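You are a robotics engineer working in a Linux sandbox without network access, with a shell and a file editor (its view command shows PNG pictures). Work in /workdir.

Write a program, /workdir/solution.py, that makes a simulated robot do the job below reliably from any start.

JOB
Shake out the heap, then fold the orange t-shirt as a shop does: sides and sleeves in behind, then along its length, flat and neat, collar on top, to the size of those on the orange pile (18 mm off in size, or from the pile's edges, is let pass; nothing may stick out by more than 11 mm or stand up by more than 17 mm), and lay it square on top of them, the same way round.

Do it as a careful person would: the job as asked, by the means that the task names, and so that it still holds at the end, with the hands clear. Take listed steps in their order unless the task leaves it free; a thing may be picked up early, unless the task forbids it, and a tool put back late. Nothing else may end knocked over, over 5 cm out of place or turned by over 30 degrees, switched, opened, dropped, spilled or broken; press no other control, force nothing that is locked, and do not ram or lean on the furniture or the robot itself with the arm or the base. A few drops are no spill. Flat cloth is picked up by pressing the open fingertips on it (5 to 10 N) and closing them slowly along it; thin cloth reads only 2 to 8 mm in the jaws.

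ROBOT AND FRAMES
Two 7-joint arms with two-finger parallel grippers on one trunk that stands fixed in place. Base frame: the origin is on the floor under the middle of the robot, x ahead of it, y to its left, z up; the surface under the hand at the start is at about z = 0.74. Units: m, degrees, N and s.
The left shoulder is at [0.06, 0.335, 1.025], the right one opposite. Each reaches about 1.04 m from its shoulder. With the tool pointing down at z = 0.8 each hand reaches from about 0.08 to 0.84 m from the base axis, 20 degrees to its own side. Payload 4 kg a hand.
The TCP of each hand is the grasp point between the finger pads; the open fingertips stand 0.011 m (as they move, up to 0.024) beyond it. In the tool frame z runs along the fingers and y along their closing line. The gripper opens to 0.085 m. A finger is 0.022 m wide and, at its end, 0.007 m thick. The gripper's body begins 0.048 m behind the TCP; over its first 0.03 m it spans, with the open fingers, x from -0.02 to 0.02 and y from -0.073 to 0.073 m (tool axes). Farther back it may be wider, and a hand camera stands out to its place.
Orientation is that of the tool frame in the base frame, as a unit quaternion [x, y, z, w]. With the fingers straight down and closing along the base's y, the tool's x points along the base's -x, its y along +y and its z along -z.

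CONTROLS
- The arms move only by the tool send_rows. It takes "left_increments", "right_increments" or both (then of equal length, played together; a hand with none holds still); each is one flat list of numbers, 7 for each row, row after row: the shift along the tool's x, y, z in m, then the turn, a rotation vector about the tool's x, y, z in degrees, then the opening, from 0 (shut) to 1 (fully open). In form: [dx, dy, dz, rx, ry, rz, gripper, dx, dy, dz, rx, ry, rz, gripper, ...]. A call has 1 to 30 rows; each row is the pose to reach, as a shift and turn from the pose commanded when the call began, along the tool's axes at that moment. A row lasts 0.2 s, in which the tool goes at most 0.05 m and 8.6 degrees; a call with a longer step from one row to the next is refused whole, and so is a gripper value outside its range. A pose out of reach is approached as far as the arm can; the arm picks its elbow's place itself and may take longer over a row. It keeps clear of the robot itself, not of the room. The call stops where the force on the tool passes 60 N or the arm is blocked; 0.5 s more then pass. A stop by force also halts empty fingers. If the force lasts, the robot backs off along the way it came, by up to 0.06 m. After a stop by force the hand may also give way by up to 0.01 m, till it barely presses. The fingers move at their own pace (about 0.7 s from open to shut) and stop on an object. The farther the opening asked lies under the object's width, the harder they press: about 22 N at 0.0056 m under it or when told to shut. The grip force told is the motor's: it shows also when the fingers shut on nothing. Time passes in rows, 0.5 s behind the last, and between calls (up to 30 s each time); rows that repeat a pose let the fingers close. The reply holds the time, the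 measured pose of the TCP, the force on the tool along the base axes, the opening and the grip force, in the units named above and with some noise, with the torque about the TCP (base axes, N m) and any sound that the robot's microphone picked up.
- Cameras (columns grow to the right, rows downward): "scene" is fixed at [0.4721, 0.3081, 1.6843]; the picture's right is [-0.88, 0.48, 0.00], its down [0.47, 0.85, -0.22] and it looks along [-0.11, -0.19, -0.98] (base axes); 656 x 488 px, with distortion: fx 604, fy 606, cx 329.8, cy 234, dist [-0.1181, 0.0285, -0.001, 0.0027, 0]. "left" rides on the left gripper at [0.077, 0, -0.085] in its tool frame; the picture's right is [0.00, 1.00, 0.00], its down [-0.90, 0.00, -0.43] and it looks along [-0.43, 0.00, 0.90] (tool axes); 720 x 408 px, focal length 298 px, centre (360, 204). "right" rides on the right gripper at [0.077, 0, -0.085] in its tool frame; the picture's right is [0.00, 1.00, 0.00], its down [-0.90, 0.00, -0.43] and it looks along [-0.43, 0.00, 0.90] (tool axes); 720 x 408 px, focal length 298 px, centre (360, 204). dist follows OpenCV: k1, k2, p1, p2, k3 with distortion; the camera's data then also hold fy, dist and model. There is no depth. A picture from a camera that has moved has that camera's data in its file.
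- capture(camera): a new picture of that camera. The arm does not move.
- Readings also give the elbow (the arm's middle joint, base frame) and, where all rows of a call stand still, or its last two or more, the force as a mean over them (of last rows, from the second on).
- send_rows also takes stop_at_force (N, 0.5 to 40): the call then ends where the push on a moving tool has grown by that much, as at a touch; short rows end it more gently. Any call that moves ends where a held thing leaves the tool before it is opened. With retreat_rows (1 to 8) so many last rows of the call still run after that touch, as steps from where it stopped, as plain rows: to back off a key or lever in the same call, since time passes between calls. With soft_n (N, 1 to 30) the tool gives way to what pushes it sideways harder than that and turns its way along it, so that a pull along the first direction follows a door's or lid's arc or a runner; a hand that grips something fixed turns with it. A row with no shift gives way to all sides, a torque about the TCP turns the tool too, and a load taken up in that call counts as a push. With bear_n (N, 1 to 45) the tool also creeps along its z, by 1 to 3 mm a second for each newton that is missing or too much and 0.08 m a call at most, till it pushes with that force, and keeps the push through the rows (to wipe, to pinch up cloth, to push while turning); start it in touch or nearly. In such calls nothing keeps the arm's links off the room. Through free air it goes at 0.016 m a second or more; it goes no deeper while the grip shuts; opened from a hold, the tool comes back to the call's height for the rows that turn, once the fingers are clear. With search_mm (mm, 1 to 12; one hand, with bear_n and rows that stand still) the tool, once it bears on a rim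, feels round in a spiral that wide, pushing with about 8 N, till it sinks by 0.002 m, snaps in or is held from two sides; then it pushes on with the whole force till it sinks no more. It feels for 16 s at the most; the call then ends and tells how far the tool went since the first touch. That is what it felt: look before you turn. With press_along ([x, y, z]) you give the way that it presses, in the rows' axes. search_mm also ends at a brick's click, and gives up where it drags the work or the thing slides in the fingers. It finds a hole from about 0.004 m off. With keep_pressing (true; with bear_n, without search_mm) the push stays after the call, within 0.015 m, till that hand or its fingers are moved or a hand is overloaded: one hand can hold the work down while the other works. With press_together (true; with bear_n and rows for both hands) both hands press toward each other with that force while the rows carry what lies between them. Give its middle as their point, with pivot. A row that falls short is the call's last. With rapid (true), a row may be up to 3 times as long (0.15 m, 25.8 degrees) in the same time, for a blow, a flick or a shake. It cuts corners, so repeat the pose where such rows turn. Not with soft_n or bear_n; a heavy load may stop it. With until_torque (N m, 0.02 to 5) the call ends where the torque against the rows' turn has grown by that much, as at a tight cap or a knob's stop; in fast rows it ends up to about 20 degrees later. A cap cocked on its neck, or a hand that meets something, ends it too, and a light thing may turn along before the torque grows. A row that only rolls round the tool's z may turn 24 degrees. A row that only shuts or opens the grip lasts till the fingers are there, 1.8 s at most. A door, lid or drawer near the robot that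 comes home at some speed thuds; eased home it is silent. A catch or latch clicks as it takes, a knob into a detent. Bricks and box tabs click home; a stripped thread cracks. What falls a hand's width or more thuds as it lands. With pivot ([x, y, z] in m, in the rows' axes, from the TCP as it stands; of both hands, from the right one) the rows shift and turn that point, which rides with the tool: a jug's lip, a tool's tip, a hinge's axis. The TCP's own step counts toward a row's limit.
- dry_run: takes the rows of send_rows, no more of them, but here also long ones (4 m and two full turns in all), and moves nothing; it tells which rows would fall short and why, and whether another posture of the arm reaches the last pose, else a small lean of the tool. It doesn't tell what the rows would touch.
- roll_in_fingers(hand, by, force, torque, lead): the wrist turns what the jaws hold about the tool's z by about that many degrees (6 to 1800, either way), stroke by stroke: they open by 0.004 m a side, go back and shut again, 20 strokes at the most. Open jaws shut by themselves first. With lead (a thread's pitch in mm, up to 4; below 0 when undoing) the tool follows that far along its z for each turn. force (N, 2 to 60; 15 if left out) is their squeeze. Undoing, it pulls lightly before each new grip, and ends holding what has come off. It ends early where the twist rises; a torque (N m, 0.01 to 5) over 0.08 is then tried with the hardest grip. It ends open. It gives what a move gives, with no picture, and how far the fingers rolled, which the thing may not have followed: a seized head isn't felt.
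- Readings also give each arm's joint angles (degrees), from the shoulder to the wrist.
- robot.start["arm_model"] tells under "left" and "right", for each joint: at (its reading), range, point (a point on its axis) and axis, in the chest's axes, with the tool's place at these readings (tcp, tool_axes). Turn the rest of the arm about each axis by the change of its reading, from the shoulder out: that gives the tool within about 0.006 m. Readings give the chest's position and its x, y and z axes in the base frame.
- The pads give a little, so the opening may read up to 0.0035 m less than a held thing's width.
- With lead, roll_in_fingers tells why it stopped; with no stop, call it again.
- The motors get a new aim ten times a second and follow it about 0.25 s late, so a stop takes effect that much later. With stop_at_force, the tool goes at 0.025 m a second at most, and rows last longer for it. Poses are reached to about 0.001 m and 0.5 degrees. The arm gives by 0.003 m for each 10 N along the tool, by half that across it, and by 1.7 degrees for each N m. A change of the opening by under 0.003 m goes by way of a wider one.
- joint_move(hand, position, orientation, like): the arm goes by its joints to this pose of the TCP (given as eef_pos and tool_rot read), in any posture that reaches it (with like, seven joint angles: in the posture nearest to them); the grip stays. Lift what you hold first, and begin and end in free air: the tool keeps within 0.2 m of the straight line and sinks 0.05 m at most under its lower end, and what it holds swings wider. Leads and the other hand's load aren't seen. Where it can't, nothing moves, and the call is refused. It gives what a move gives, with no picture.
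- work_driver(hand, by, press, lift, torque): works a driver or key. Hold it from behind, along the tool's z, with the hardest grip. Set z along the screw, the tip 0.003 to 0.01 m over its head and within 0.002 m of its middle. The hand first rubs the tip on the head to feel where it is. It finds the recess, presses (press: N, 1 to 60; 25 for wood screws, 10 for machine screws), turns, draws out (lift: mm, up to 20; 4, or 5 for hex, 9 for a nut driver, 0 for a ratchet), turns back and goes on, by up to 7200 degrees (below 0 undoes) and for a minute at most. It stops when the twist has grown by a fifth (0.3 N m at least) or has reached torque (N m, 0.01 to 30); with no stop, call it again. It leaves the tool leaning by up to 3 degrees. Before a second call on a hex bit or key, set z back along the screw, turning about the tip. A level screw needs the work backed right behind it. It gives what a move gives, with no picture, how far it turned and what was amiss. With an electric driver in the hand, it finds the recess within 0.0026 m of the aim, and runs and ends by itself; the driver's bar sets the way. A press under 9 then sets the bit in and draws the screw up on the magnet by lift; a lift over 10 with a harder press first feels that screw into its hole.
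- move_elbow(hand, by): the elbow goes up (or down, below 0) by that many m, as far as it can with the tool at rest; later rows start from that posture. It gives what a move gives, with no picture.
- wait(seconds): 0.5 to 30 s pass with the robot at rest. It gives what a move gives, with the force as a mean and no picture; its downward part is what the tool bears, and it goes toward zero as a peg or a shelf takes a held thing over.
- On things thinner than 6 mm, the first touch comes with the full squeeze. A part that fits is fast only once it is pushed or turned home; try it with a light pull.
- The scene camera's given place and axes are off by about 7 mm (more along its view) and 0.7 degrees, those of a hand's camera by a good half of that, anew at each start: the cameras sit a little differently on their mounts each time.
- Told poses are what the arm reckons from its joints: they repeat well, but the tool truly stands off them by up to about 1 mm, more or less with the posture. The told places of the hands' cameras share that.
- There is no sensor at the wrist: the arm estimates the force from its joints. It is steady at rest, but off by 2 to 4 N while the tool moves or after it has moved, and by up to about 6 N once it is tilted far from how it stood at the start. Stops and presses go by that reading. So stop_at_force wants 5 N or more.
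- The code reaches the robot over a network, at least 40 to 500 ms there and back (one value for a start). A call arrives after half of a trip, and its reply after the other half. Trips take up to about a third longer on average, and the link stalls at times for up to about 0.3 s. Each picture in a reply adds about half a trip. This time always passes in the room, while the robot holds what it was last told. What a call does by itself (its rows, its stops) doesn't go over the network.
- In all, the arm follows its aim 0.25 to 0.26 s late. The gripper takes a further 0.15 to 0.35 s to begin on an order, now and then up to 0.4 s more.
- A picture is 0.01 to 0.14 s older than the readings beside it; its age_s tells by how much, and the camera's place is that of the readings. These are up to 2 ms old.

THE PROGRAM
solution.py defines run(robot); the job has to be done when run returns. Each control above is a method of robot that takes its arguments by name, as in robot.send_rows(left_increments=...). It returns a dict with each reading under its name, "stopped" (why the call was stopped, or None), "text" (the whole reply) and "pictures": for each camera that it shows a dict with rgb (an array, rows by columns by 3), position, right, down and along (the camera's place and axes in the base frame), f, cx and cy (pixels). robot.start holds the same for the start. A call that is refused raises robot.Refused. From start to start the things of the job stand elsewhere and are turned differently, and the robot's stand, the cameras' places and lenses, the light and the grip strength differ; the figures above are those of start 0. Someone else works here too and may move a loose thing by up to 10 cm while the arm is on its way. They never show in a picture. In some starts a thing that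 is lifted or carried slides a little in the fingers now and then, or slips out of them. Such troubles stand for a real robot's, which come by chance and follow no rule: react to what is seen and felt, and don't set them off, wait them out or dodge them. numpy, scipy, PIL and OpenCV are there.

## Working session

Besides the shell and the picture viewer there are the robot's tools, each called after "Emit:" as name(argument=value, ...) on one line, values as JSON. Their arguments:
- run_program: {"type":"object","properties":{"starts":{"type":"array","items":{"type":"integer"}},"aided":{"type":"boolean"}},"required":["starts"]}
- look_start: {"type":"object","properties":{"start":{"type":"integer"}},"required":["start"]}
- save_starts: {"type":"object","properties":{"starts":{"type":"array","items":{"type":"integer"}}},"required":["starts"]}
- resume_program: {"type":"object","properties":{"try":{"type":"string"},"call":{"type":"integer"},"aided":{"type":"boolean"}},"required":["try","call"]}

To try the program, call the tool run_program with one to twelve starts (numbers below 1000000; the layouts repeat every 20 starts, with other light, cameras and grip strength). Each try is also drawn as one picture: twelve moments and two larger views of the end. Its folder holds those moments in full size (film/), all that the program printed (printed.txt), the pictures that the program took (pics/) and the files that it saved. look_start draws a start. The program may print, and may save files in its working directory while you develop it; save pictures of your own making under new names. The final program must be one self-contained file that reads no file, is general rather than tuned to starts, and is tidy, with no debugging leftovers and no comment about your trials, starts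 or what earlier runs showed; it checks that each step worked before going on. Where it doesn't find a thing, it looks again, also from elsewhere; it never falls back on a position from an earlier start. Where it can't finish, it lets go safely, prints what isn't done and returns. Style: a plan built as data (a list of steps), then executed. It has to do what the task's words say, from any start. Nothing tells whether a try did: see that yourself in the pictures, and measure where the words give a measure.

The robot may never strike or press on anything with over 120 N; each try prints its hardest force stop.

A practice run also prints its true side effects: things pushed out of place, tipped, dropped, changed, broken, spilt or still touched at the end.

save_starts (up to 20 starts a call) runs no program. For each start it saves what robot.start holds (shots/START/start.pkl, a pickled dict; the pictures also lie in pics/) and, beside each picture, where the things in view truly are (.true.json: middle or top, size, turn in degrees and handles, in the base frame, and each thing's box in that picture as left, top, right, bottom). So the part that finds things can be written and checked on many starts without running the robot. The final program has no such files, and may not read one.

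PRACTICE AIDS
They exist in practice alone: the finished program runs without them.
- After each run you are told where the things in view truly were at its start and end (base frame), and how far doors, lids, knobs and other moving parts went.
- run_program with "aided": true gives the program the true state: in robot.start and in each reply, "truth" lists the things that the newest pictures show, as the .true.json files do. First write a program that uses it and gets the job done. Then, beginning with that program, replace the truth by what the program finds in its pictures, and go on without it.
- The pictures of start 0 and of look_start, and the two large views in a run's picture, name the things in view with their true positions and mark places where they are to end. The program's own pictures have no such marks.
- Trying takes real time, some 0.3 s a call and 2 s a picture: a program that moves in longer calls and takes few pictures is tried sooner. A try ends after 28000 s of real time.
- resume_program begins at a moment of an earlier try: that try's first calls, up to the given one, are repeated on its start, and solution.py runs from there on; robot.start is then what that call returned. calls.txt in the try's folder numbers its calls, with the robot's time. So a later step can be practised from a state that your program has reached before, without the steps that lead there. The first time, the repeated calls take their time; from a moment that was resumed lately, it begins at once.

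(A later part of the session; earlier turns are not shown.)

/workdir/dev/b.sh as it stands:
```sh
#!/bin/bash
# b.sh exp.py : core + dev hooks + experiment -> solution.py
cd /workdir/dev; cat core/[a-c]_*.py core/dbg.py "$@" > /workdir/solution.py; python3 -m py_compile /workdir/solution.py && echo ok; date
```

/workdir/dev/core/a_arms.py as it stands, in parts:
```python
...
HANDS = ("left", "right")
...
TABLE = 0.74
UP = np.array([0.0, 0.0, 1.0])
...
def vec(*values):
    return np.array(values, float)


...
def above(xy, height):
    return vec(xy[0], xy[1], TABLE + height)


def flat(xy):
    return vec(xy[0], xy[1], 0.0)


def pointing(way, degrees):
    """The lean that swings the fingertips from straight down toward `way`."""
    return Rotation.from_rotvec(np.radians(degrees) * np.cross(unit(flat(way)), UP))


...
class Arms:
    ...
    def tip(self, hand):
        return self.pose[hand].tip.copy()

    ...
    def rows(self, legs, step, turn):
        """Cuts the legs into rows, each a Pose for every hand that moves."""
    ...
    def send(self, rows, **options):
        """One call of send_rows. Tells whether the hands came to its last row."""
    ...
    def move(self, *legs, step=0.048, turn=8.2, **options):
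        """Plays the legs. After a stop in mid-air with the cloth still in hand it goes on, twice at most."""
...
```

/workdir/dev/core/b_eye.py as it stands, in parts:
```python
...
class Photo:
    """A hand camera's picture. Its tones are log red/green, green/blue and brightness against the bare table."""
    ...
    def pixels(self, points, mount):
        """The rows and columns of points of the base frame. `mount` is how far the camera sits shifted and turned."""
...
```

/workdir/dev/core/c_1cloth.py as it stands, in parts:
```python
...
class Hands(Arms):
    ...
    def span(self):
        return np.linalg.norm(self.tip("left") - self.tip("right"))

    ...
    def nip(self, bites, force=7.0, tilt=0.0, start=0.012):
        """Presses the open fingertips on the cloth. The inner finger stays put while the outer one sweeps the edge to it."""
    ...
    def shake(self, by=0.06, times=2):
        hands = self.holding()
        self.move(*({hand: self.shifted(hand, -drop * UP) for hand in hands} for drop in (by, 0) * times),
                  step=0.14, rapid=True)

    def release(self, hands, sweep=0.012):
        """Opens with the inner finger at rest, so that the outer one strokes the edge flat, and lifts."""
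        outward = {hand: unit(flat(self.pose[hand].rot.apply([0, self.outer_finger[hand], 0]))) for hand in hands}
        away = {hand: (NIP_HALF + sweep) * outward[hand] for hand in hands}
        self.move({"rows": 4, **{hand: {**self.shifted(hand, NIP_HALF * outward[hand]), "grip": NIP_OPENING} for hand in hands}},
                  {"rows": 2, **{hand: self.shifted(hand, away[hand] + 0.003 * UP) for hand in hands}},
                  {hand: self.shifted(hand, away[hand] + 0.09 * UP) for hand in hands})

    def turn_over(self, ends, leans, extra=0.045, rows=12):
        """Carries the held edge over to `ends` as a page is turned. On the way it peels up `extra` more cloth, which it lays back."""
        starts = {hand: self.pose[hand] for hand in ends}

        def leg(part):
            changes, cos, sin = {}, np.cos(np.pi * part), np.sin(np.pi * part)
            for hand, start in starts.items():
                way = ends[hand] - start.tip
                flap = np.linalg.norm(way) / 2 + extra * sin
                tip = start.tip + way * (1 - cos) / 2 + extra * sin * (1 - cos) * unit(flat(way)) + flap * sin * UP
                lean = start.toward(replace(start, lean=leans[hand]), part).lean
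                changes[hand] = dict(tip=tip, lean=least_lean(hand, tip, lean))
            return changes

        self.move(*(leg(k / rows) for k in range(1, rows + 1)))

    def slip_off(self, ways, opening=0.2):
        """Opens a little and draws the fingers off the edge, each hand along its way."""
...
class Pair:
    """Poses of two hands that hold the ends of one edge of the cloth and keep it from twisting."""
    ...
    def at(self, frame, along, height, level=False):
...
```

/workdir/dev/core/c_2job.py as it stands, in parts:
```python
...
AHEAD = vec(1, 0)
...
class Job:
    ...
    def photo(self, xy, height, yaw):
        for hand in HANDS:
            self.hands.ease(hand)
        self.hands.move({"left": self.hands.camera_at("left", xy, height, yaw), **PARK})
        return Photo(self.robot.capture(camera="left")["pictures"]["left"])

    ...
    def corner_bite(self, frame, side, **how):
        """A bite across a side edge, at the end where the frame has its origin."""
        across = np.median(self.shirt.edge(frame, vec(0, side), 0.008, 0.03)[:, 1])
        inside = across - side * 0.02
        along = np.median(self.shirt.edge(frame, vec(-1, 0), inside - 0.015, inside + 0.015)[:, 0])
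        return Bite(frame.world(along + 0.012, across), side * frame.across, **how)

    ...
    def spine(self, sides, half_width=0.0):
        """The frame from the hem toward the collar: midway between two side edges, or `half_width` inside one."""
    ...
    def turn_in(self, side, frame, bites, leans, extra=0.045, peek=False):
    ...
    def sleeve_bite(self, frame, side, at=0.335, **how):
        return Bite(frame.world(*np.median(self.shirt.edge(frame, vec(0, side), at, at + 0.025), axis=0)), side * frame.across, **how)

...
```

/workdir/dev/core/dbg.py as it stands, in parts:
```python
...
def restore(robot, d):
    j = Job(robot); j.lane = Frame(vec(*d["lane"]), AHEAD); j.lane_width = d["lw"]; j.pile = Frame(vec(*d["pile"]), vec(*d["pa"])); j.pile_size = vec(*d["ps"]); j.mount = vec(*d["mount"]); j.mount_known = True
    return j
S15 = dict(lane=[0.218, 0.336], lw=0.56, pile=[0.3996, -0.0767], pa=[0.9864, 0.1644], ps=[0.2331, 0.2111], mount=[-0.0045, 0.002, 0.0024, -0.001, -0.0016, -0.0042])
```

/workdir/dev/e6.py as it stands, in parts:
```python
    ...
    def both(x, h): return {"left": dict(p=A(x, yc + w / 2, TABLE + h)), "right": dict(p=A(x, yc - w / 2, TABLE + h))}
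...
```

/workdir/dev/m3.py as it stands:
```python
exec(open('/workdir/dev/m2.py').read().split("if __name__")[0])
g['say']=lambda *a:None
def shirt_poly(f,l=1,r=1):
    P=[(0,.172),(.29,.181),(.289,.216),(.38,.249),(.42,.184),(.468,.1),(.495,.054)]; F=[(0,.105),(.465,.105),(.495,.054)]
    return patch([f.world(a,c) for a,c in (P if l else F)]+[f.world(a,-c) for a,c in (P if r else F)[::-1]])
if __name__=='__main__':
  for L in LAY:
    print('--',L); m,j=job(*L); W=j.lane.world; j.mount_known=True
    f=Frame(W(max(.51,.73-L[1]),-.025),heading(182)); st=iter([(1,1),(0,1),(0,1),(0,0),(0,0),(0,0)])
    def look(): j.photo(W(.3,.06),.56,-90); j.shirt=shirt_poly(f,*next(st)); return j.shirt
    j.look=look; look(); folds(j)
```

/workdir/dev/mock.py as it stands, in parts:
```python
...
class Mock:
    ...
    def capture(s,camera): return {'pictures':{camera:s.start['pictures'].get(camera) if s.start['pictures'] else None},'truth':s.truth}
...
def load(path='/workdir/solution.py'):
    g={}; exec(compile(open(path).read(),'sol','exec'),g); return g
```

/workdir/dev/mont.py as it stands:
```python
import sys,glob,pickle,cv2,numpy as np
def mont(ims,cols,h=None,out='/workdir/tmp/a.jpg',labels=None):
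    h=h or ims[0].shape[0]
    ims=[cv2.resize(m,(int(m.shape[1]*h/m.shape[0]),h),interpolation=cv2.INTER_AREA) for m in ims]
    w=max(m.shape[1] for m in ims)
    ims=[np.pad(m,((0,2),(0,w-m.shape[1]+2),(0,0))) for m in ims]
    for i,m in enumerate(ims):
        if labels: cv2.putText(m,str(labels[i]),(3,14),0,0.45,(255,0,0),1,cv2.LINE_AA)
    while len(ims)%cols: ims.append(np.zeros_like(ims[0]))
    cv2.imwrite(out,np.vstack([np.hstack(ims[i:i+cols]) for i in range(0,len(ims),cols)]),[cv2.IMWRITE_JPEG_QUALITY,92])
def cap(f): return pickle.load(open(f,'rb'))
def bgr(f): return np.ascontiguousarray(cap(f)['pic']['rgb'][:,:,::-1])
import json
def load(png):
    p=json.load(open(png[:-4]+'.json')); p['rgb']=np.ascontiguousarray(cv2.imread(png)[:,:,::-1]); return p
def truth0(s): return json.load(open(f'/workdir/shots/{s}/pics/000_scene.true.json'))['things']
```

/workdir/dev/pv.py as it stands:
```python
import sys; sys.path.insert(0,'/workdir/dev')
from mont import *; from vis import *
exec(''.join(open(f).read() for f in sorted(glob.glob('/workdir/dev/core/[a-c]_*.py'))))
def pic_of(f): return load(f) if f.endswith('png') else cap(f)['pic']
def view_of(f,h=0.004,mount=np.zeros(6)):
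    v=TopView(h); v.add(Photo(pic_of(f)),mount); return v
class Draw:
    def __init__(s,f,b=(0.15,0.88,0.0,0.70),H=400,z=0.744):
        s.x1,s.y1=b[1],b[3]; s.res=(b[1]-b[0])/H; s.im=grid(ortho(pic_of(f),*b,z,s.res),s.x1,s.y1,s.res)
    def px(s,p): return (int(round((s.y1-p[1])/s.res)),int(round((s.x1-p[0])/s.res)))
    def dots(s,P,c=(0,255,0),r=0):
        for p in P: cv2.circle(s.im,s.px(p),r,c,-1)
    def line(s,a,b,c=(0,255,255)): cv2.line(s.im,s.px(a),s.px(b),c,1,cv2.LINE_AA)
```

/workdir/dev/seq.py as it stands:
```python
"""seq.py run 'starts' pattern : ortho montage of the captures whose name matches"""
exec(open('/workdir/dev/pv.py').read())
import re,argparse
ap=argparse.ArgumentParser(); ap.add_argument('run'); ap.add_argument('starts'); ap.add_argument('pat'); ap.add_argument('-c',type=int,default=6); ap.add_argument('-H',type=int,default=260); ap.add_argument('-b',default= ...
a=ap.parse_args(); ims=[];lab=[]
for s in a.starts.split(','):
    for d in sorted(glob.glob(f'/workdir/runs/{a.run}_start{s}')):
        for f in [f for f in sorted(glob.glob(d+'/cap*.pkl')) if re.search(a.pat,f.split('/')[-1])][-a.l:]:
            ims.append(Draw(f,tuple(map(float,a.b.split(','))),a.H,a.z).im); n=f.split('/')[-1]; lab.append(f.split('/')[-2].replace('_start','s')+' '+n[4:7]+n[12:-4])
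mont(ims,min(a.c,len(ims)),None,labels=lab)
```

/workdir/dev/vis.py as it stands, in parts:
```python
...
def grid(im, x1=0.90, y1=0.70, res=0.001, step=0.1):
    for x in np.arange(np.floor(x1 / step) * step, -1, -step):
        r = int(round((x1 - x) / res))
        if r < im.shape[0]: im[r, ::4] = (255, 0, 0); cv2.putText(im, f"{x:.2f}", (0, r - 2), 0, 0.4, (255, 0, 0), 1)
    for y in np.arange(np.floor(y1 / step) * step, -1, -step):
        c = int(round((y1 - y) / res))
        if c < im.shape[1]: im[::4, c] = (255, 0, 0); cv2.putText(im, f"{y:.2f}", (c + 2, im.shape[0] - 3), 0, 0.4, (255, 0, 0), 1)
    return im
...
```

Emit:
resume_program(try="018_start15", call=61, aided=true)

```text
start 15: the program ran to its end; ended at 178 s after 18 calls; force stops 0; side effects: none; picture: runs/020_start15/film.png
truly, at the start (base frame, m): orange t-shirt middle [0.436, 0.308, 0.776], its own corners (two of the hem, then the upper outer ends) [[0.509, 0.304, 0.743], [0.424, 0.287, 0.76], [0.42, 0.409, 0.741], [0.49, 0.231, 0.741]], the middle of its top edge [0.343, 0.356, 0.742], 17% lying open; folded orange t-shirt middle [0.394, -0.072, 0.771], turned -79.0 degrees; folded orange t-shirt middle [0.405, -0.059, 0.75], turned -82.0 degrees; pink wiping cloth middle [0.575, 0.759, 0.766], its own corners [[0.61, 0.67, 0.754], [0.599, 0.741, 0.745], [0.541, 0.881, 0.786], [0.613, 0.7, 0.777]], 24% lying open
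truly, at the end (base frame, m): orange t-shirt middle [0.466, 0.329, 0.754], its own corners (two of the hem, then the upper outer ends) [[0.651, 0.503, 0.742], [0.651, 0.187, 0.75], [0.401, 0.308, 0.748], [0.361, 0.348, 0.77]], the middle of its top edge [0.257, 0.311, 0.742], 44% lying open; shirt tub middle [0.612, -0.364, 0.775], turned 1.0 degrees; folded orange t-shirt middle [0.394, -0.072, 0.771], turned -79.0 degrees; folded orange t-shirt middle [0.405, -0.059, 0.75], turned -82.0 degrees
```

```bash
cd /workdir/dev; grep -v "look" /workdir/runs/020_start15/log.txt | cut -c1-150; grep cap /workdir/runs/020_start15/log.txt; python3 seq.py 020 15 'cap' -l 4 -c 4 -H 380
```

```text
#5 r6 t146 folds/turn_in/nip L[0.408, 0.131, 0.773] w38.0 F1 
#6 r16 t149 folds/turn_in/nip L[0.408, 0.15, 0.767] w4.6 F7 
#7 r29 t152 folds/turn_in/turn_over L[0.406, 0.307, 0.77] w4.2 F8 
#8 cap 3 scene folds/turn_in open 0.67 top 0.774
#9 r45 t156 folds/turn_in/slip_off L[0.406, 0.347, 0.838] w17.1 F2 
#12 r51 t163 folds/turn_in/nip L[0.4, 0.556, 0.77] w38.0 F1 
#13 r61 t166 folds/turn_in/nip L[0.401, 0.538, 0.766] w3.4 F8 
#14 r77 t169 folds/turn_in/turn_over L[0.403, 0.32, 0.773] w3.0 F12 
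#15 cap 5 scene folds/turn_in open 0.44 top 0.784
#16 r100 t174 folds/turn_in/slip_off L[0.403, 0.282, 0.84] w14.1 F1 
#2 cap 1 left look open 0.94 top 0.763
#4 cap 2 left look open 0.94 top 0.763
#8 cap 3 scene folds/turn_in open 0.67 top 0.774
#11 cap 4 left folds/look open 0.67 top 0.786
#15 cap 5 scene folds/turn_in open 0.44 top 0.784
#18 cap 6 left folds/look open 0.44 top 0.811
```

View /workdir/tmp/a.jpg

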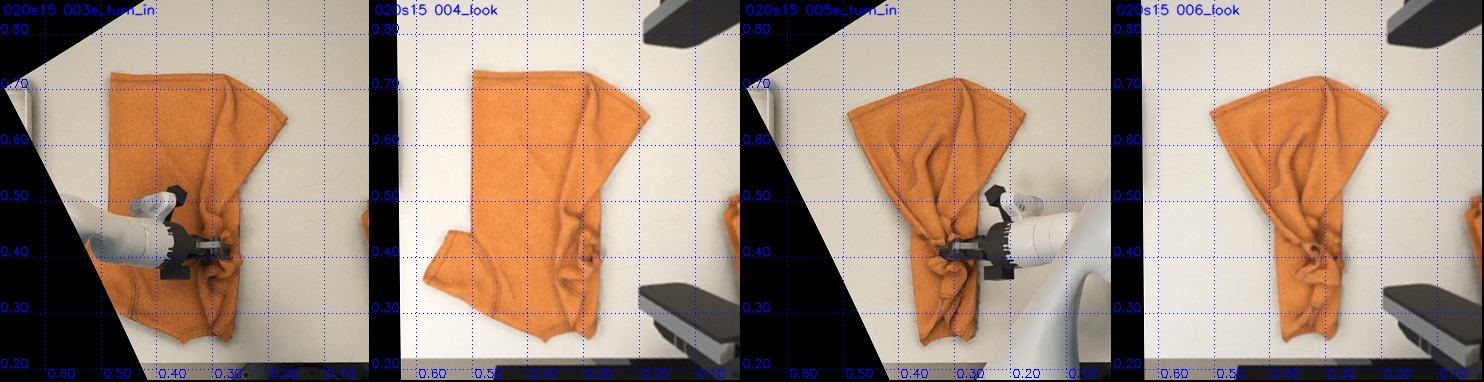

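```bash
cd /workdir/dev; cat e7.py | cut -c1-260; grep -n "def arc" -A14 lib2.py | cut -c1-220; python3 - <<'E'
p='core/c_1cloth.py'; s=open(p).read()
s=s.replace("        self.move(*(leg(k / rows) for k in range(1, rows + 1)))\n\n    def slip_off","        legs = [leg(k / rows) for k in range(1, rows + 1)]\n        for k in range(0, rows, 4):\n            self.robot.capture(camera='left'); self.move(*legs[k:k + 4])\n        self.robot.capture(camera='left')\n\n    def slip_off")
open(p,'w').write(s)
E
cat > x3.py <<'E'
def folds(j):
    f = j.spine((1, -1)); out = f.across
    j.turn_in(1, f, {"left": j.corner_bite(f, 1, depth=0.02), "right": j.sleeve_bite(f, 1, depth=0.024)}, {"left": pointing(AHEAD + 1.2 * out, 35), "right": pointing(-out, 20)}, 0.02, True)
    j.robot.capture(camera="left")
    j.look()
def main(robot):
    j = restore(robot, S15); j.look(); folds(j)
E
sh b.sh x3.py; python3 m3.py
cat > raw.py <<'E'
"""raw.py run start pattern [x0,x1,y0,y1] : montage of raw captures"""
import sys,re,glob; sys.path.insert(0,'/workdir/dev')
from mont import *
import argparse
ap=argparse.ArgumentParser(); ap.add_argument('run'); ap.add_argument('starts'); ap.add_argument('pat'); ap.add_argument('-c',type=int,default=3); ap.add_argument('-H',type=int,default=260); ap.add_argument('-b',default='0,720,0,408'); ap.add_argument('-l',type=int,default=99)
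a=ap.parse_args(); ims=[];lab=[]; x0,x1,y0,y1=map(int,a.b.split(','))
for s in a.starts.split(','):
    for d in sorted(glob.glob(f'/workdir/runs/{a.run}_start{s}')):
        for f in [f for f in sorted(glob.glob(d+'/cap*.pkl')) if re.search(a.pat,f.split('/')[-1])][-a.l:]:
            ims.append(bgr(f)[y0:y1,x0:x1].copy()); n=f.split('/')[-1]; lab.append(f.split('/')[-2].replace('_start','s')+' '+n[4:7]+n[12:-4])
mont(ims,min(a.c,len(ims)),a.H,labels=lab)
E
```

```text
def main(b):
    o = A(0.273, 0.343); u = unit(A(0.755, 0.378) - o); v = A(-u[1], u[0])
    def W(a, c): return o + a * u + c * v
    def UV(p): return (A(*p) - o) @ u, (A(*p) - o) @ v
    b.go({"right": dict(p=A(0.42, -0.07, 0.95))})
    for side, sleeve, hem in ((1, (0.615, 0.603), (0.285, 0.517)), (-1, (0.635, 0.131), (0.303, 0.177))):
        for q, gap in ((sleeve, 0.036), (hem, 0.03)):
            a, c = UV(q); c = abs(c) - gap
            b.nip({"left": (W(a, side * c), side * v, -180)})
            b.arc({"left": P(W(a, side * (0.222 - c)), 0.016)}, 0.75 * (c - 0.11) + 0.005)
            b.log("over")
            b.go({"left": dict(g=0.3)}, {"left": dict(p=b.p["left"] + A(*(-side * v * 0.012), 0.01), keep=True)}, {"left": dict(p=b.p["left"] + A(*(-side * v * 0.02), 0.07), keep=True)})
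            if q is sleeve and side == 1: b.snap("scene")
        b.survey("s", xy=(0.52, 0.37))
136:    def arc(s, ends, rise, n=10, tilt=0.0, **kw):
137-        p0 = {h: s.p[h].copy() for h in ends}; legs = []
138-        for t in np.arange(1, n + 1) / n:
139-            leg = {}
140-            for h, e in ends.items():
141-                p = p0[h] + (e - p0[h]) * (0.5 * t + 0.25 * (1 - np.cos(np.pi * t))) + rise * np.sin(np.pi * t) * Z
142-                R = Rot.from_rotvec(np.radians(tilt * t) * np.cross(Z, unit((e - p0[h]) * [1, 1, 0]))) * leaned(h, p, s.yaw[h])
143-                leg[h] = dict(p=p, R=R)
144-            legs.append(leg)
145-        s.go(*legs, **kw)
146-    def shake(s, hands, d, times=3):
147-        legs = []
148-        for i in range(times):
149-            legs += [{**{h: dict(p=s.p[h] + d, keep=True) for h in hands}, "step": 0.149}, {**{h: dict(p=s.p[h], keep=True) for h in hands}, "step": 0.149}]
150-        s.go(*legs, rapid=True)
ok
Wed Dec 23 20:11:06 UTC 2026
-- (1, 0.205, 0.35, (0.37, -0.07, 3))
-- (14, 0.305, 0.31, (0.543, -0.087, 6))
-- (5, 0.205, 0.37, (0.414, -0.054, 27))
ease left [-114.  -14.  -71.  105.  -14.   80. -134.]
-- (3, 0.205, 0.35, (0.393, -0.039, -9))
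```

Emit:
resume_program(try="018_start15", call=61, aided=true)

```text
start 15: the program ran to its end; ended at 164 s after 18 calls; force stops 0; side effects: none; picture: runs/021_start15/film.png
truly, at the start (base frame, m): orange t-shirt middle [0.436, 0.308, 0.776], its own corners (two of the hem, then the upper outer ends) [[0.509, 0.304, 0.743], [0.424, 0.287, 0.76], [0.42, 0.409, 0.741], [0.49, 0.231, 0.741]], the middle of its top edge [0.343, 0.356, 0.742], 17% lying open; folded orange t-shirt middle [0.394, -0.072, 0.771], turned -79.0 degrees; folded orange t-shirt middle [0.405, -0.059, 0.75], turned -82.0 degrees; pink wiping cloth middle [0.575, 0.759, 0.766], its own corners [[0.61, 0.67, 0.754], [0.599, 0.741, 0.745], [0.541, 0.881, 0.786], [0.613, 0.7, 0.777]], 24% lying open
truly, at the end (base frame, m): orange t-shirt middle [0.476, 0.359, 0.747], its own corners (two of the hem, then the upper outer ends) [[0.731, 0.487, 0.742], [0.721, 0.267, 0.758], [0.347, 0.297, 0.749], [0.348, 0.58, 0.748]], the middle of its top edge [0.256, 0.319, 0.742], 69% lying open; shirt tub middle [0.612, -0.364, 0.775], turned 1.0 degrees; folded orange t-shirt middle [0.394, -0.072, 0.771], turned -79.0 degrees; folded orange t-shirt middle [0.405, -0.059, 0.75], turned -82.0 degrees
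```

```bash
cd /workdir/dev; grep -v "look" /workdir/runs/021_start15/log.txt | cut -c1-150; python3 raw.py 021 15 'left_turn' -c 3 -H 250; cp ../tmp/a.jpg ../tmp/b.jpg;  python3 seq.py 021 15 'cap' -l 3 -c 3 -H 380
```

```text
#5 r6 t146 folds/turn_in/nip L[0.728, 0.168, 0.774] w38.0 F2 R[0.386, 0.126, 0.774] w38.8 F1 
#6 r16 t149 folds/turn_in/nip L[0.729, 0.187, 0.766] w2.7 F7 R[0.387, 0.146, 0.767] w3.4 F7 
#7 cap 3 left folds/turn_in/turn_over open 0.93 top 0.765
#8 r24 t151 folds/turn_in/turn_over L[0.724, 0.219, 0.809] w2.7 F2 R[0.385, 0.189, 0.842] w3.4 F2 
#9 cap 4 left folds/turn_in/turn_over open 0.86 top 0.838
#10 r33 t153 folds/turn_in/turn_over L[0.721, 0.276, 0.812] w2.7 F2 R[0.385, 0.276, 0.846] w3.4 F2 
#11 cap 5 left folds/turn_in/turn_over open 0.71 top 0.843
#12 r40 t155 folds/turn_in/turn_over L[0.72, 0.272, 0.772] w2.7 F4 R[0.384, 0.284, 0.773] w3.4 F3 
#13 cap 6 left folds/turn_in/turn_over open 0.7 top 0.777
#14 cap 7 scene folds/turn_in open 0.7 top 0.777
#15 r59 t159 folds/turn_in/slip_off L[0.718, 0.312, 0.838] w16.7 F2 R[0.384, 0.324, 0.841] w17.5 F3 
#16 cap 8 left folds open 0.69 top 0.79
```

View /workdir/tmp/b.jpg

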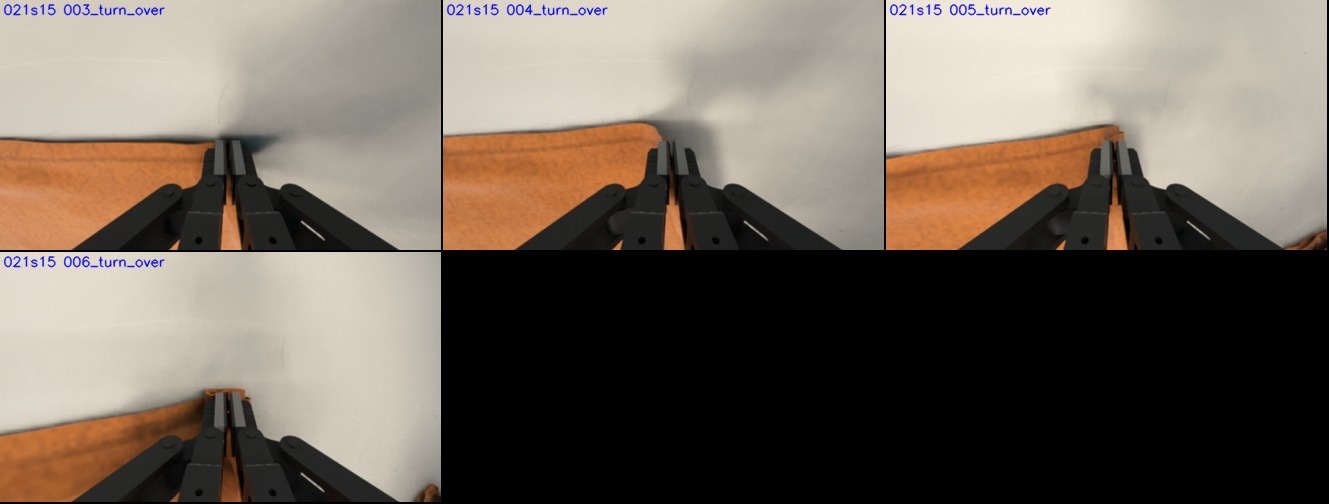

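View /workdir/tmp/a.jpg

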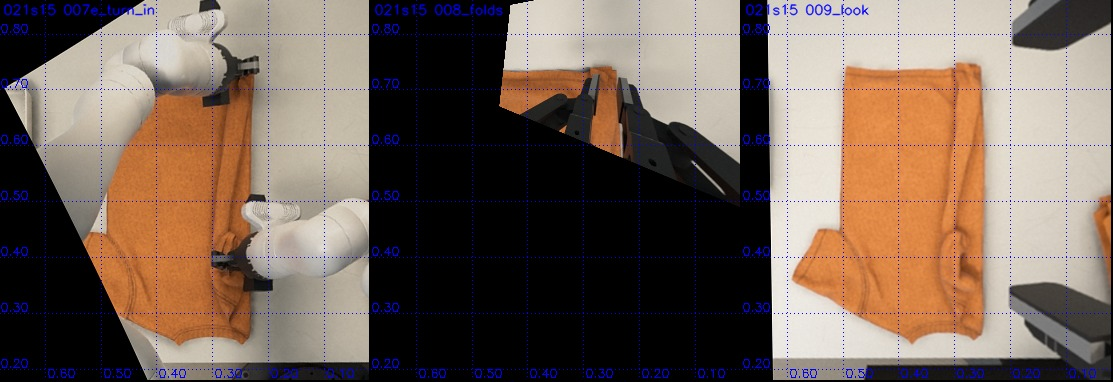

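```bash
cd /workdir/dev; python3 - <<'E'
import pickle,glob
print(pickle.load(open(sorted(glob.glob('/workdir/runs/021_start15/cap*look*'))[-1],'rb'))['truth'][0])
p='core/c_1cloth.py'; s=open(p).read()
s=s.replace("        legs = [leg(k / rows) for k in range(1, rows + 1)]\n        for k in range(0, rows, 4):\n            self.robot.capture(camera='left'); self.move(*legs[k:k + 4])\n        self.robot.capture(camera='left')\n","        self.move(*(leg(k / rows) for k in range(1, rows + 1)))\n")
open(p,'w').write(s)
E
cat >> core/dbg.py <<'E'
def stereo(j, xy, h=0.36):
    for d in (-0.05, 0.05): j.photo(vec(*xy) + vec(0.0, d + 0.02), h, -180 if False else -90)
E
cat > x4.py <<'E'
def press(j, xy, force, h=0.03):
    H = j.hands
    H.move({"left": dict(tip=above(xy, 0.08), yaw=-180.0, grip=0.12)}, {"left": dict(tip=above(xy, h))})
    H.send(H.rows([{"rows": 8, "left": {}}], 0.04, 8), bear_n=force)
    H.move({"left": dict(tip=above(xy, 0.08))})
def main(robot):
    j = restore(robot, S15); stereo(j, (0.42, 0.3), 0.42)
    for x in (0.34, 0.38, 0.42): press(j, (x, 0.285), 12, 0.02)
    for x in (0.55, 0.575, 0.6): press(j, (x, 0.258), 20, 0.012)
    stereo(j, (0.42, 0.3), 0.42)
E
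sh b.sh x4.py; tail -3 /workdir/runs/021_start15/calls.txt | cut -c1-100
```

```text
{'name': 'orange t-shirt', 'centre': [0.476, 0.359, 0.747], 'corners': [[0.355, 0.588, 0.748], [0.243, 0.262, 0.742], [0.738, 0.257, 0.744], [0.733, 0.489, 0.752]], 'top_z': 0.79, 'own_corners': [[0.731, 0.487, 0.742], [0.721, 0.267, 0.758], [0.347, 0.297, 0.749], [0.348, 0.58, 0.748]], 'lies_open': 0.69, 'neck': [0.256, 0.319, 0.742]}
ok
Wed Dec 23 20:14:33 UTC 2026
77 159.0 s capture
78 163.3 s send_rows
79 163.4 s capture
```

Emit:
resume_program(try="021_start15", call=79, aided=true)

```text
start 15: the program ran to its end; ended at 203 s after 26 calls; force stops 0; side effects: none; picture: runs/022_start15/film.png
truly, at the start (base frame, m): orange t-shirt middle [0.436, 0.308, 0.776], its own corners (two of the hem, then the upper outer ends) [[0.509, 0.304, 0.743], [0.424, 0.287, 0.76], [0.42, 0.409, 0.741], [0.49, 0.231, 0.741]], the middle of its top edge [0.343, 0.356, 0.742], 17% lying open; folded orange t-shirt middle [0.394, -0.072, 0.771], turned -79.0 degrees; folded orange t-shirt middle [0.405, -0.059, 0.75], turned -82.0 degrees; pink wiping cloth middle [0.575, 0.759, 0.766], its own corners [[0.61, 0.67, 0.754], [0.599, 0.741, 0.745], [0.541, 0.881, 0.786], [0.613, 0.7, 0.777]], 24% lying open
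truly, at the end (base frame, m): orange t-shirt middle [0.476, 0.358, 0.746], its own corners (two of the hem, then the upper outer ends) [[0.731, 0.487, 0.742], [0.715, 0.258, 0.759], [0.349, 0.297, 0.749], [0.348, 0.58, 0.748]], the middle of its top edge [0.257, 0.319, 0.742], 69% lying open; shirt tub middle [0.612, -0.364, 0.775], turned 1.0 degrees; folded orange t-shirt middle [0.394, -0.072, 0.771], turned -79.0 degrees; folded orange t-shirt middle [0.405, -0.059, 0.75], turned -82.0 degrees
```

```bash
cd /workdir/dev; grep -E "cap|press" /workdir/runs/022_start15/log.txt | cut -c1-110 | awk 'NR%3==1 || /cap/'; cat > hm.py <<'E'
"""hm.py run starts [-b box] : stereo height maps from pairs of *stereo captures"""
exec(open('/workdir/dev/pv.py').read())
import re,argparse,ast
def relief(p1,p2,b,mount=np.zeros(6),res=0.001,z0=0.0,z1=0.06):
    X,Y=np.meshgrid(np.arange(b[1],b[0],-res),np.arange(b[3],b[2],-res),indexing='ij'); zs=np.arange(z0-0.006,z1,0.001)
    ph=[Photo(p) for p in (p1,p2)]; gs=[]
    for p in (p1,p2):
        g=np.log(p['rgb'].astype(np.float32).sum(2)+8); g=cv2.GaussianBlur(g,(0,0),0.7)-cv2.GaussianBlur(g,(0,0),3); gs.append(g/np.sqrt(cv2.GaussianBlur(g*g,(0,0),3)+1e-5))
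    cost=[]; cols=[]
    for z in zs:
        P=np.dstack([X,Y,np.full(X.shape,TABLE+z)]); w=[]
        for f,g in zip(ph,gs):
            r,c=(v.astype(np.float32) for v in f.pixels(P,mount)); w.append(cv2.remap(g,c,r,cv2.INTER_LINEAR))
        cols.append(cv2.remap(p2['rgb'],c,r,cv2.INTER_LINEAR)); cost.append(cv2.GaussianBlur(np.minimum((w[0]-w[1])**2,2.5),(0,0),0.0035/res))
    k=np.argmin(cost,0); k=ndimage.median_filter(k,5); col=np.take_along_axis(np.array(cols),k[None,:,:,None],0)[0]
    return zs[k],col[...,::-1].copy()
if __name__=='__main__':
    ap=argparse.ArgumentParser(); ap.add_argument('run'); ap.add_argument('starts'); ap.add_argument('-b',default='0.22,0.76,0.18,0.52'); ap.add_argument('-H',type=int,default=400); ap.add_argument('-c',type=int,default=6); ap.add_argument('-l',type=int,default=99); ap.add_argument('-z',type=float,default=0.0); ap.add_argument('-m',default='')
    a=ap.parse_args(); b=tuple(map(float,a.b.split(','))); ims=[]; lab=[]
    for s in a.starts.split(','):
        for d in sorted(glob.glob(f'/workdir/runs/{a.run}_start{s}')):
            fs=sorted(glob.glob(d+'/cap*stereo.pkl'))[-2*a.l:]; t=open(d+'/log.txt').read(); m=re.findall(r"'mount': (\[[^]]*\])",t)
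            mount=np.array(ast.literal_eval(m[-1])) if m else np.array([-0.0045,0.002,0.0024,-0.001,-0.0016,-0.0042]) if s=='15' else np.zeros(6)
            for f1,f2 in zip(fs[::2],fs[1::2]):
                h,col=relief(cap(f1)['pic'],cap(f2)['pic'],b,mount,z0=a.z,z1=a.z+0.065); o=(col[...,2].astype(int)-col[...,0]>55); o=ndimage.binary_fill_holes(o)
                c=cv2.applyColorMap(np.clip((h-a.z)/0.05*255,0,255).astype(np.uint8),cv2.COLORMAP_TURBO); c[~o]=200
                for i in range(50): c[-8:,i*4:i*4+4]=cv2.applyColorMap(np.uint8([[i*255//50]]),cv2.COLORMAP_TURBO)[0,0]*(i%10!=0)
                oo=ndimage.binary_erosion(o,iterations=4); print(f1.split('/')[-2],f1.split('/')[-1][:7],'h pct 10/50/90/99',np.round((np.percentile(h[oo],[10,50,90,99])-a.z)*1000))
                ims+=[grid(col,b[1],b[3],0.001),c]; lab+=[d[14:].replace('_start','s')+' '+f1.split('/')[-1][4:7],'']
    mont(ims,min(a.c,len(ims)),a.H,labels=lab)
E
python3 hm.py 022 15
```

```text
#2 cap 1 left stereo open 0.69 top 0.79
#4 cap 2 left stereo open 0.69 top 0.79
#6 r77 t174 press L[0.342, 0.284, 0.772] w10.6 F13 
#9 r96 t179 press L[0.38, 0.285, 0.772] w10.3 F12 
#12 r113 t183 press L[0.419, 0.285, 0.771] w10.6 F12 
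#15 r127 t188 press L[0.55, 0.257, 0.768] w10.6 F20 
#18 r139 t193 press L[0.577, 0.258, 0.768] w10.6 F21 
#21 r153 t198 press L[0.6, 0.258, 0.769] w10.6 F20 
#24 cap 3 left stereo open 0.69 top 0.778
#26 cap 4 left stereo open 0.69 top 0.778
022_start15 cap_001 h pct 10/50/90/99 [ 0.  3. 39. 64.]
022_start15 cap_003 h pct 10/50/90/99 [ 1.  4. 38. 64.]
```

View /workdir/tmp/a.jpg

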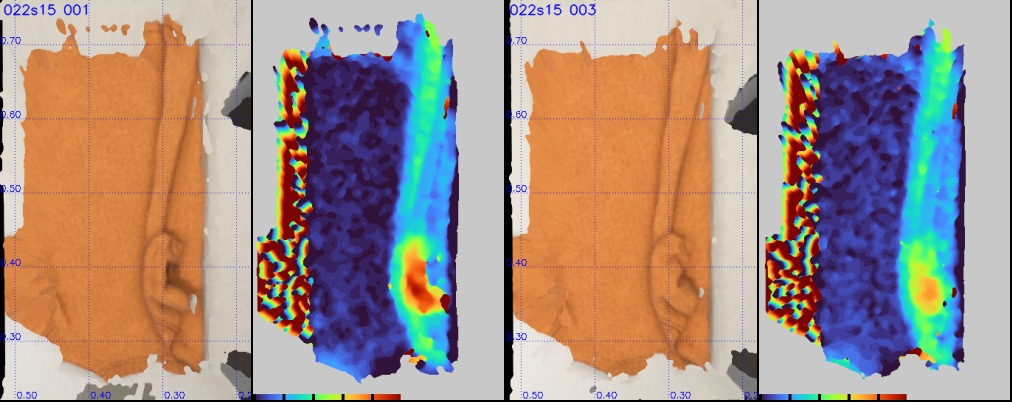

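```bash
cd /workdir/dev
cat > x5.py <<'E'
def peek(j): j.robot.capture(camera="scene")
def main(robot):
    j = restore(robot, S15); hands, lane = j.hands, j.lane
    hem = j.look().hem(AHEAD)
    hands.nip({hand: j.corner_bite(hem[0], side, play=10) for hand, side in zip(HANDS, (-1, 1))}, force=10, tilt=8)
    pair = Pair(hands, hands.span() + 0.005)
    hands.move({hand: dict(tip=hands.tip(hand) + vec(-0.02, 0, 0.12)) for hand in HANDS}, pair.at(lane, 0.38, 0.54)); peek(j)
    hands.shake(); hands.move(pair.at(lane, 0.46, 0.51), {"rows": 4}); peek(j)
    hands.move(pair.at(lane, 0.43, 0.44), pair.at(lane, 0.35, 0.36)); peek(j)
    hands.move(pair.at(lane, 0.19, 0.2)); peek(j)
    hands.move(pair.at(lane, 0.35, 0.36)); peek(j)
    hands.move(pair.at(lane, 0.46, 0.47), pair.at(lane, 0.46, 0.53)); peek(j)
    end = max(0.5, 0.72 - lane.origin[0])
    hands.move(pair.at(lane, end - 0.52, 0.53), {"rows": 5}); peek(j)
    hands.move(pair.at(lane, end - 0.52, 0.50), pair.at(lane, end - 0.48, 0.45), pair.at(lane, end - 0.39, 0.36)); peek(j)
    hands.move(pair.at(lane, end - 0.27, 0.24), pair.at(lane, end - 0.1, 0.05, level=True), pair.at(lane, end, 0.006, level=True))
    hands.release(HANDS); j.look()
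E
sh b.sh x5.py
```

```text
ok
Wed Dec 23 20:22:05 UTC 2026
```

Emit:
resume_program(try="017_start15", call=46, aided=true)

```text
start 15: the program ran to its end; ended at 129 s after 18 calls; force stops 0; side effects: club tee is still touched; picture: runs/023_start15/film.png
truly, at the start (base frame, m): orange t-shirt middle [0.436, 0.308, 0.776], its own corners (two of the hem, then the upper outer ends) [[0.509, 0.304, 0.743], [0.424, 0.287, 0.76], [0.42, 0.409, 0.741], [0.49, 0.231, 0.741]], the middle of its top edge [0.343, 0.356, 0.742], 17% lying open; folded orange t-shirt middle [0.394, -0.072, 0.771], turned -79.0 degrees; folded orange t-shirt middle [0.405, -0.059, 0.75], turned -82.0 degrees; pink wiping cloth middle [0.575, 0.759, 0.766], its own corners [[0.61, 0.67, 0.754], [0.599, 0.741, 0.745], [0.541, 0.881, 0.786], [0.613, 0.7, 0.777]], 24% lying open
truly, at the end (base frame, m): orange t-shirt middle [0.652, 0.326, 1.012], its own corners (two of the hem, then the upper outer ends) [[0.686, 0.474, 1.246], [0.679, 0.204, 1.259], [0.618, 0.157, 0.879], [0.662, 0.552, 0.877]], the middle of its top edge [0.642, 0.302, 0.796], 17% lying open
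EXC Trouble('a move fell short (out of reach)')
```

```bash
cd /workdir/dev; grep -E "STOP|Err" /workdir/runs/023_start15/log.txt | cut -c1-150; python3 seq.py 023 15 'cap' -l 11 -c 5 -H 330 -b 0.1,0.85,0.02,0.68
```

```text
(no output)
```

View /workdir/tmp/a.jpg

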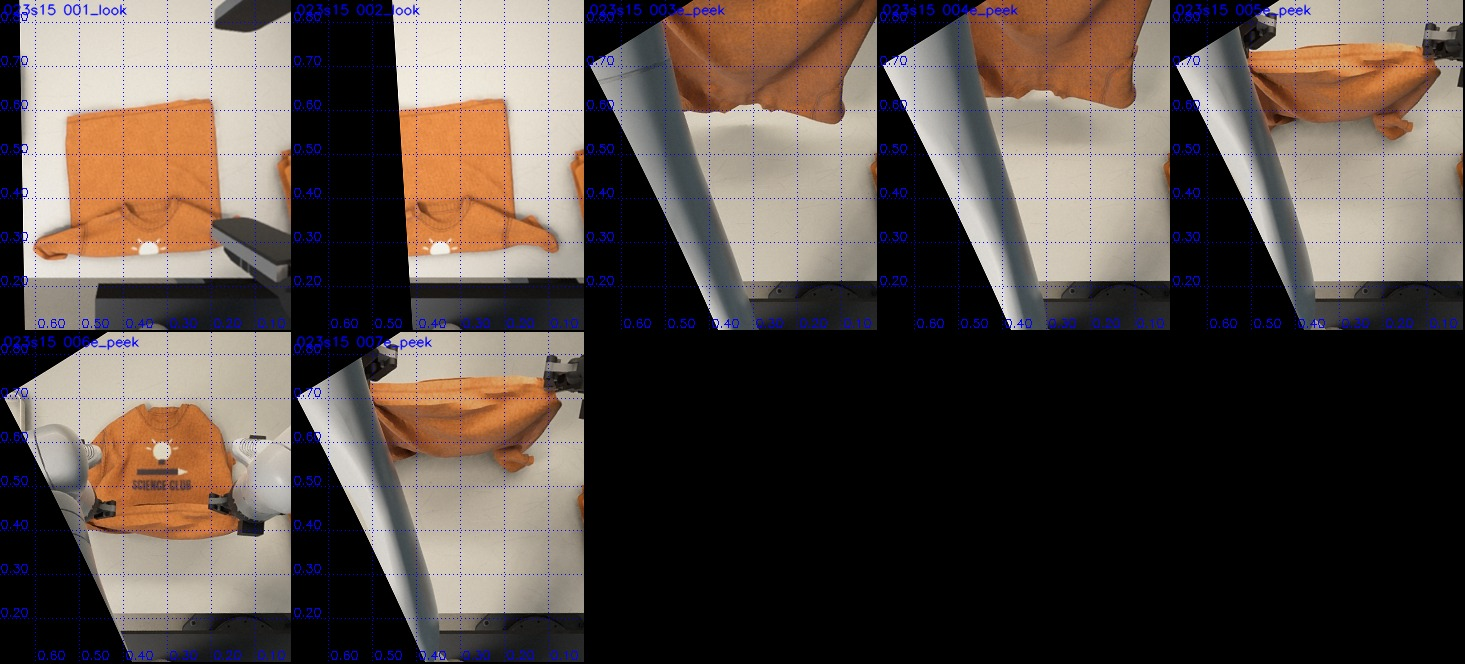

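```bash
cd /workdir/dev; cat e6.py | cut -c1-240; ls ../runs/009_start0 | tr '\n' ' '; python3 seq.py '009' '0,1,5,13,18,19' 'left' -l 1 -c 6 -H 250 -b 0.2,0.85,0.02,0.68; cp ../tmp/a.jpg ../tmp/b.jpg; python3 seq.py '017' '0,1,10,13,14,15,18,19' 'look' -l 1 -c 8 -H 200 -b 0.2,0.85,0.02,0.68; python3 -c "
import cv2,numpy as np
a=cv2.imread('/workdir/tmp/a.jpg');b=cv2.imread('/workdir/tmp/b.jpg');w=max(a.shape[1],b.shape[1])
cv2.imwrite('/workdir/tmp/a.jpg',np.vstack([np.pad(m,((0,0),(0,w-m.shape[1]),(0,0))) for m in (b,a)]))"
```

```text
def lay(b, w, yc, hang, x_end, way=-1, drag=0.06):
    def both(x, h): return {"left": dict(p=A(x, yc + w / 2, TABLE + h)), "right": dict(p=A(x, yc - w / 2, TABLE + h))}
    b.go({h: dict(p=b.p[h] + 0.12 * Z) for h in HANDS}, both(0.60, hang + 0.08)); b.log("up"); b.snap("scene"); b.tell()
    b.shake(HANDS, A(0, 0, -0.06), 2)
    x0 = x_end - way * (hang + drag)
    b.go(both(x0, hang + 0.03), {"n": 2}, both(x0 + way * 0.04, hang - 0.01), both(x_end - way * 0.09, 0.06), both(x_end, 0.012)); b.log("laid")
    b.let_go(HANDS)

def main(b):
    t = b.shirt(); b.tell(); c = A(*t["centre"]); xe = 0.22 + round((c[0] - 0.44) / 0.05) * 0.05; dy = -0.05 if xe > 0.3 else 0
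    b.go({"right": dict(p=A(0.42, -0.07, 0.95), yaw=-90)})
    b.pinch({"left": (t["own_corners"][2][:2], -90)}, rows=1)
    b.go({"left": dict(p=b.p["left"] + 0.1 * Z)}, {"left": dict(p=A(0.62, 0.2, 1.30))}); b.log("up")
    b.shake(["left"], A(0, 0, -0.07), 2)
    b.go({"left": dict(p=A(0.56, 0.14, 1.24))}, {"left": dict(p=A(0.50, 0.62 + dy, 0.79))}); b.log("laid")
    b.snap("right"); b.tell(); t = b.shirt()
    b.pinch({"right": (t["own_corners"][3][:2], -90)}, rows=1)
    lay(b, 0.47, 0.36 + dy, 0.35, xe + 0.07)
    b.survey("a"); t = b.shirt()
    c = np.array(t["own_corners"])[:, :2]; hem = c[:2][np.argsort(c[:2, 1])]; d = unit(hem[1] - hem[0]); n = A(-d[1], d[0])
    b.pinch({"right": (hem[0] + 0.015 * d + 0.012 * n, -110), "left": (hem[1] - 0.015 * d + 0.012 * n, -90)}, rows=1)
    lay(b, 0.305, 0.35 + dy, 0.49, xe + 0.02, drag=0.04)
    b.survey("b"); t = b.shirt()
    c = np.array(t["own_corners"])[:, :2]; hem = c[:2][np.argsort(c[:2, 1])]; d = unit(hem[1] - hem[0]); n = A(-d[1], d[0])
    k = A(*t["neck"][:2]) + 0.03 * n
    b.pinch({"right": (k - 0.125 * d, -125), "left": (k + 0.125 * d, -90)}, rows=1)
    lay(b, 0.25, 0.35 + dy, 0.47, xe + 0.05, drag=0.04)
    b.survey("c")
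calls.txt cap_001_right_.pkl cap_002_scene_.pkl cap_003_left_a.pkl cap_004_scene_.pkl cap_005_left_b.pkl cap_006_scene_.pkl cap_007_left_c.pkl film film.png log.txt pics printed.txt solution.py 
```

View /workdir/tmp/a.jpg

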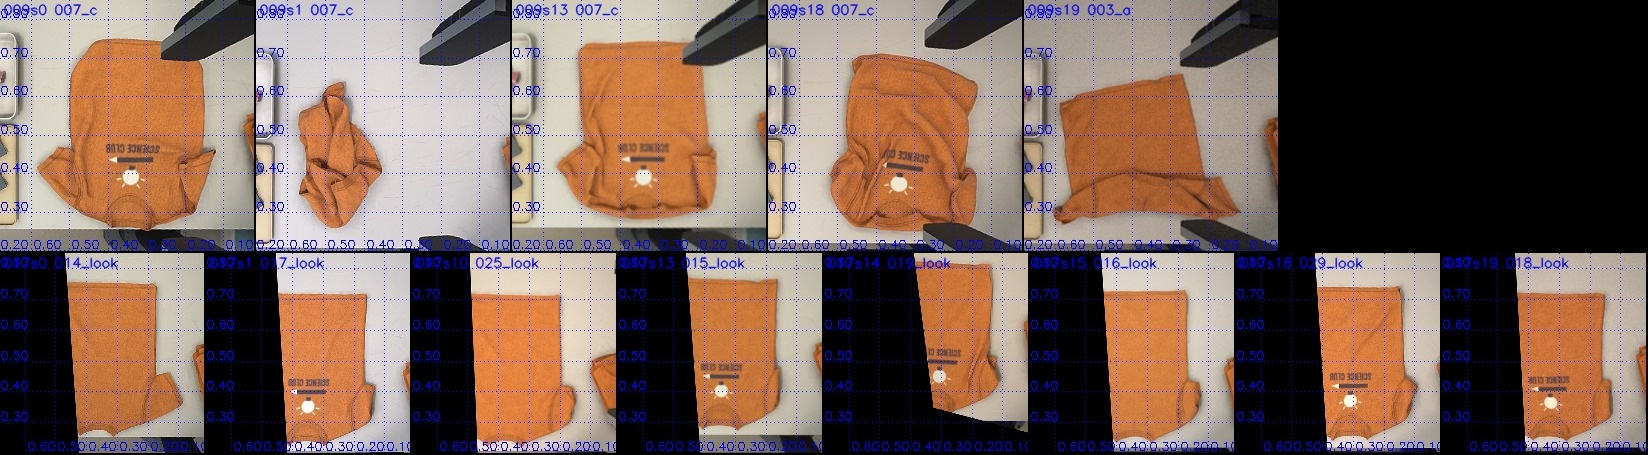

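```bash
cd /workdir/dev; cat > x6.py <<'E'
def peek(j): j.robot.capture(camera="scene")
def main(robot):
    j = restore(robot, S15); H = j.hands; j.look(); f = j.spine((1, -1)); o = flat(f.across)
    b = j.sleeve_bite(f, 1, 0.335, depth=0.03)
    H.nip({"left": b}, force=7, tilt=0); p = H.tip("left")
    H.move({"left": dict(tip=p - 0.015 * o + 0.055 * UP)}, {"rows": 2}); robot.capture(camera="left")
    H.move({"left": dict(tip=p - 0.03 * o + 0.03 * UP)}, {"left": dict(tip=p - 0.055 * o + 0.01 * UP)}, step=0.02); robot.capture(camera="left")
    H.move({"left": dict(tip=p + 0.003 * o + 0.005 * UP)}, step=0.02); robot.capture(camera="left")
    H.release(["left"]); j.look()
E
sh b.sh x6.py
```

```text
ok
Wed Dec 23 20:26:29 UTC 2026
```

Emit:
resume_program(try="018_start15", call=61, aided=true)

```text
start 15: the program ran to its end; ended at 160 s after 17 calls; force stops 0; side effects: none; picture: runs/024_start15/film.png
truly, at the start (base frame, m): orange t-shirt middle [0.436, 0.308, 0.776], its own corners (two of the hem, then the upper outer ends) [[0.509, 0.304, 0.743], [0.424, 0.287, 0.76], [0.42, 0.409, 0.741], [0.49, 0.231, 0.741]], the middle of its top edge [0.343, 0.356, 0.742], 17% lying open; folded orange t-shirt middle [0.394, -0.072, 0.771], turned -79.0 degrees; folded orange t-shirt middle [0.405, -0.059, 0.75], turned -82.0 degrees; pink wiping cloth middle [0.575, 0.759, 0.766], its own corners [[0.61, 0.67, 0.754], [0.599, 0.741, 0.745], [0.541, 0.881, 0.786], [0.613, 0.7, 0.777]], 24% lying open
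truly, at the end (base frame, m): orange t-shirt middle [0.475, 0.326, 0.744], its own corners (two of the hem, then the upper outer ends) [[0.728, 0.49, 0.742], [0.723, 0.171, 0.742], [0.345, 0.136, 0.741], [0.347, 0.58, 0.748]], the middle of its top edge [0.259, 0.314, 0.742], 94% lying open; shirt tub middle [0.612, -0.364, 0.775], turned 1.0 degrees; folded orange t-shirt middle [0.394, -0.072, 0.771], turned -79.0 degrees; folded orange t-shirt middle [0.405, -0.059, 0.75], turned -82.0 degrees
```

```bash
cd /workdir/dev; cat > both.sh <<'E'
# both.sh 'raw args' 'seq args'
cd /workdir/dev; eval python3 $1; cp ../tmp/a.jpg ../tmp/b.jpg; eval python3 $2; python3 -c "
import cv2,numpy as np
a=cv2.imread('/workdir/tmp/a.jpg');b=cv2.imread('/workdir/tmp/b.jpg')
if a.shape[0]==b.shape[0]: m=np.hstack([b,a])
else: w=max(a.shape[1],b.shape[1]); m=np.vstack([np.pad(m,((0,0),(0,w-m.shape[1]),(0,0))) for m in (b,a)])
cv2.imwrite('/workdir/tmp/a.jpg',m)"
E
grep -E "STOP|Err|cap|nip" /workdir/runs/024_start15/log.txt | cut -c1-150; sh both.sh "raw.py 024 15 'left_0' -c 3 -H 280 -b 200,520,100,408" "seq.py 024 15 look -l 2 -c 2 -H 280"
```

```text
#2 cap 1 left look open 0.94 top 0.763
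#4 cap 2 left look open 0.94 top 0.763
#5 r27 t146 nip L[0.387, 0.134, 0.773] w38.0 F1 
#6 r76 t149 nip L[0.388, 0.152, 0.768] w4.6 F7 
#8 cap 3 left  open 0.91 top 0.814
#10 cap 4 left  open 0.88 top 0.776
#12 cap 5 left  open 0.93 top 0.767
#15 cap 6 left look open 0.94 top 0.77
#17 cap 7 left look open 0.94 top 0.77
```

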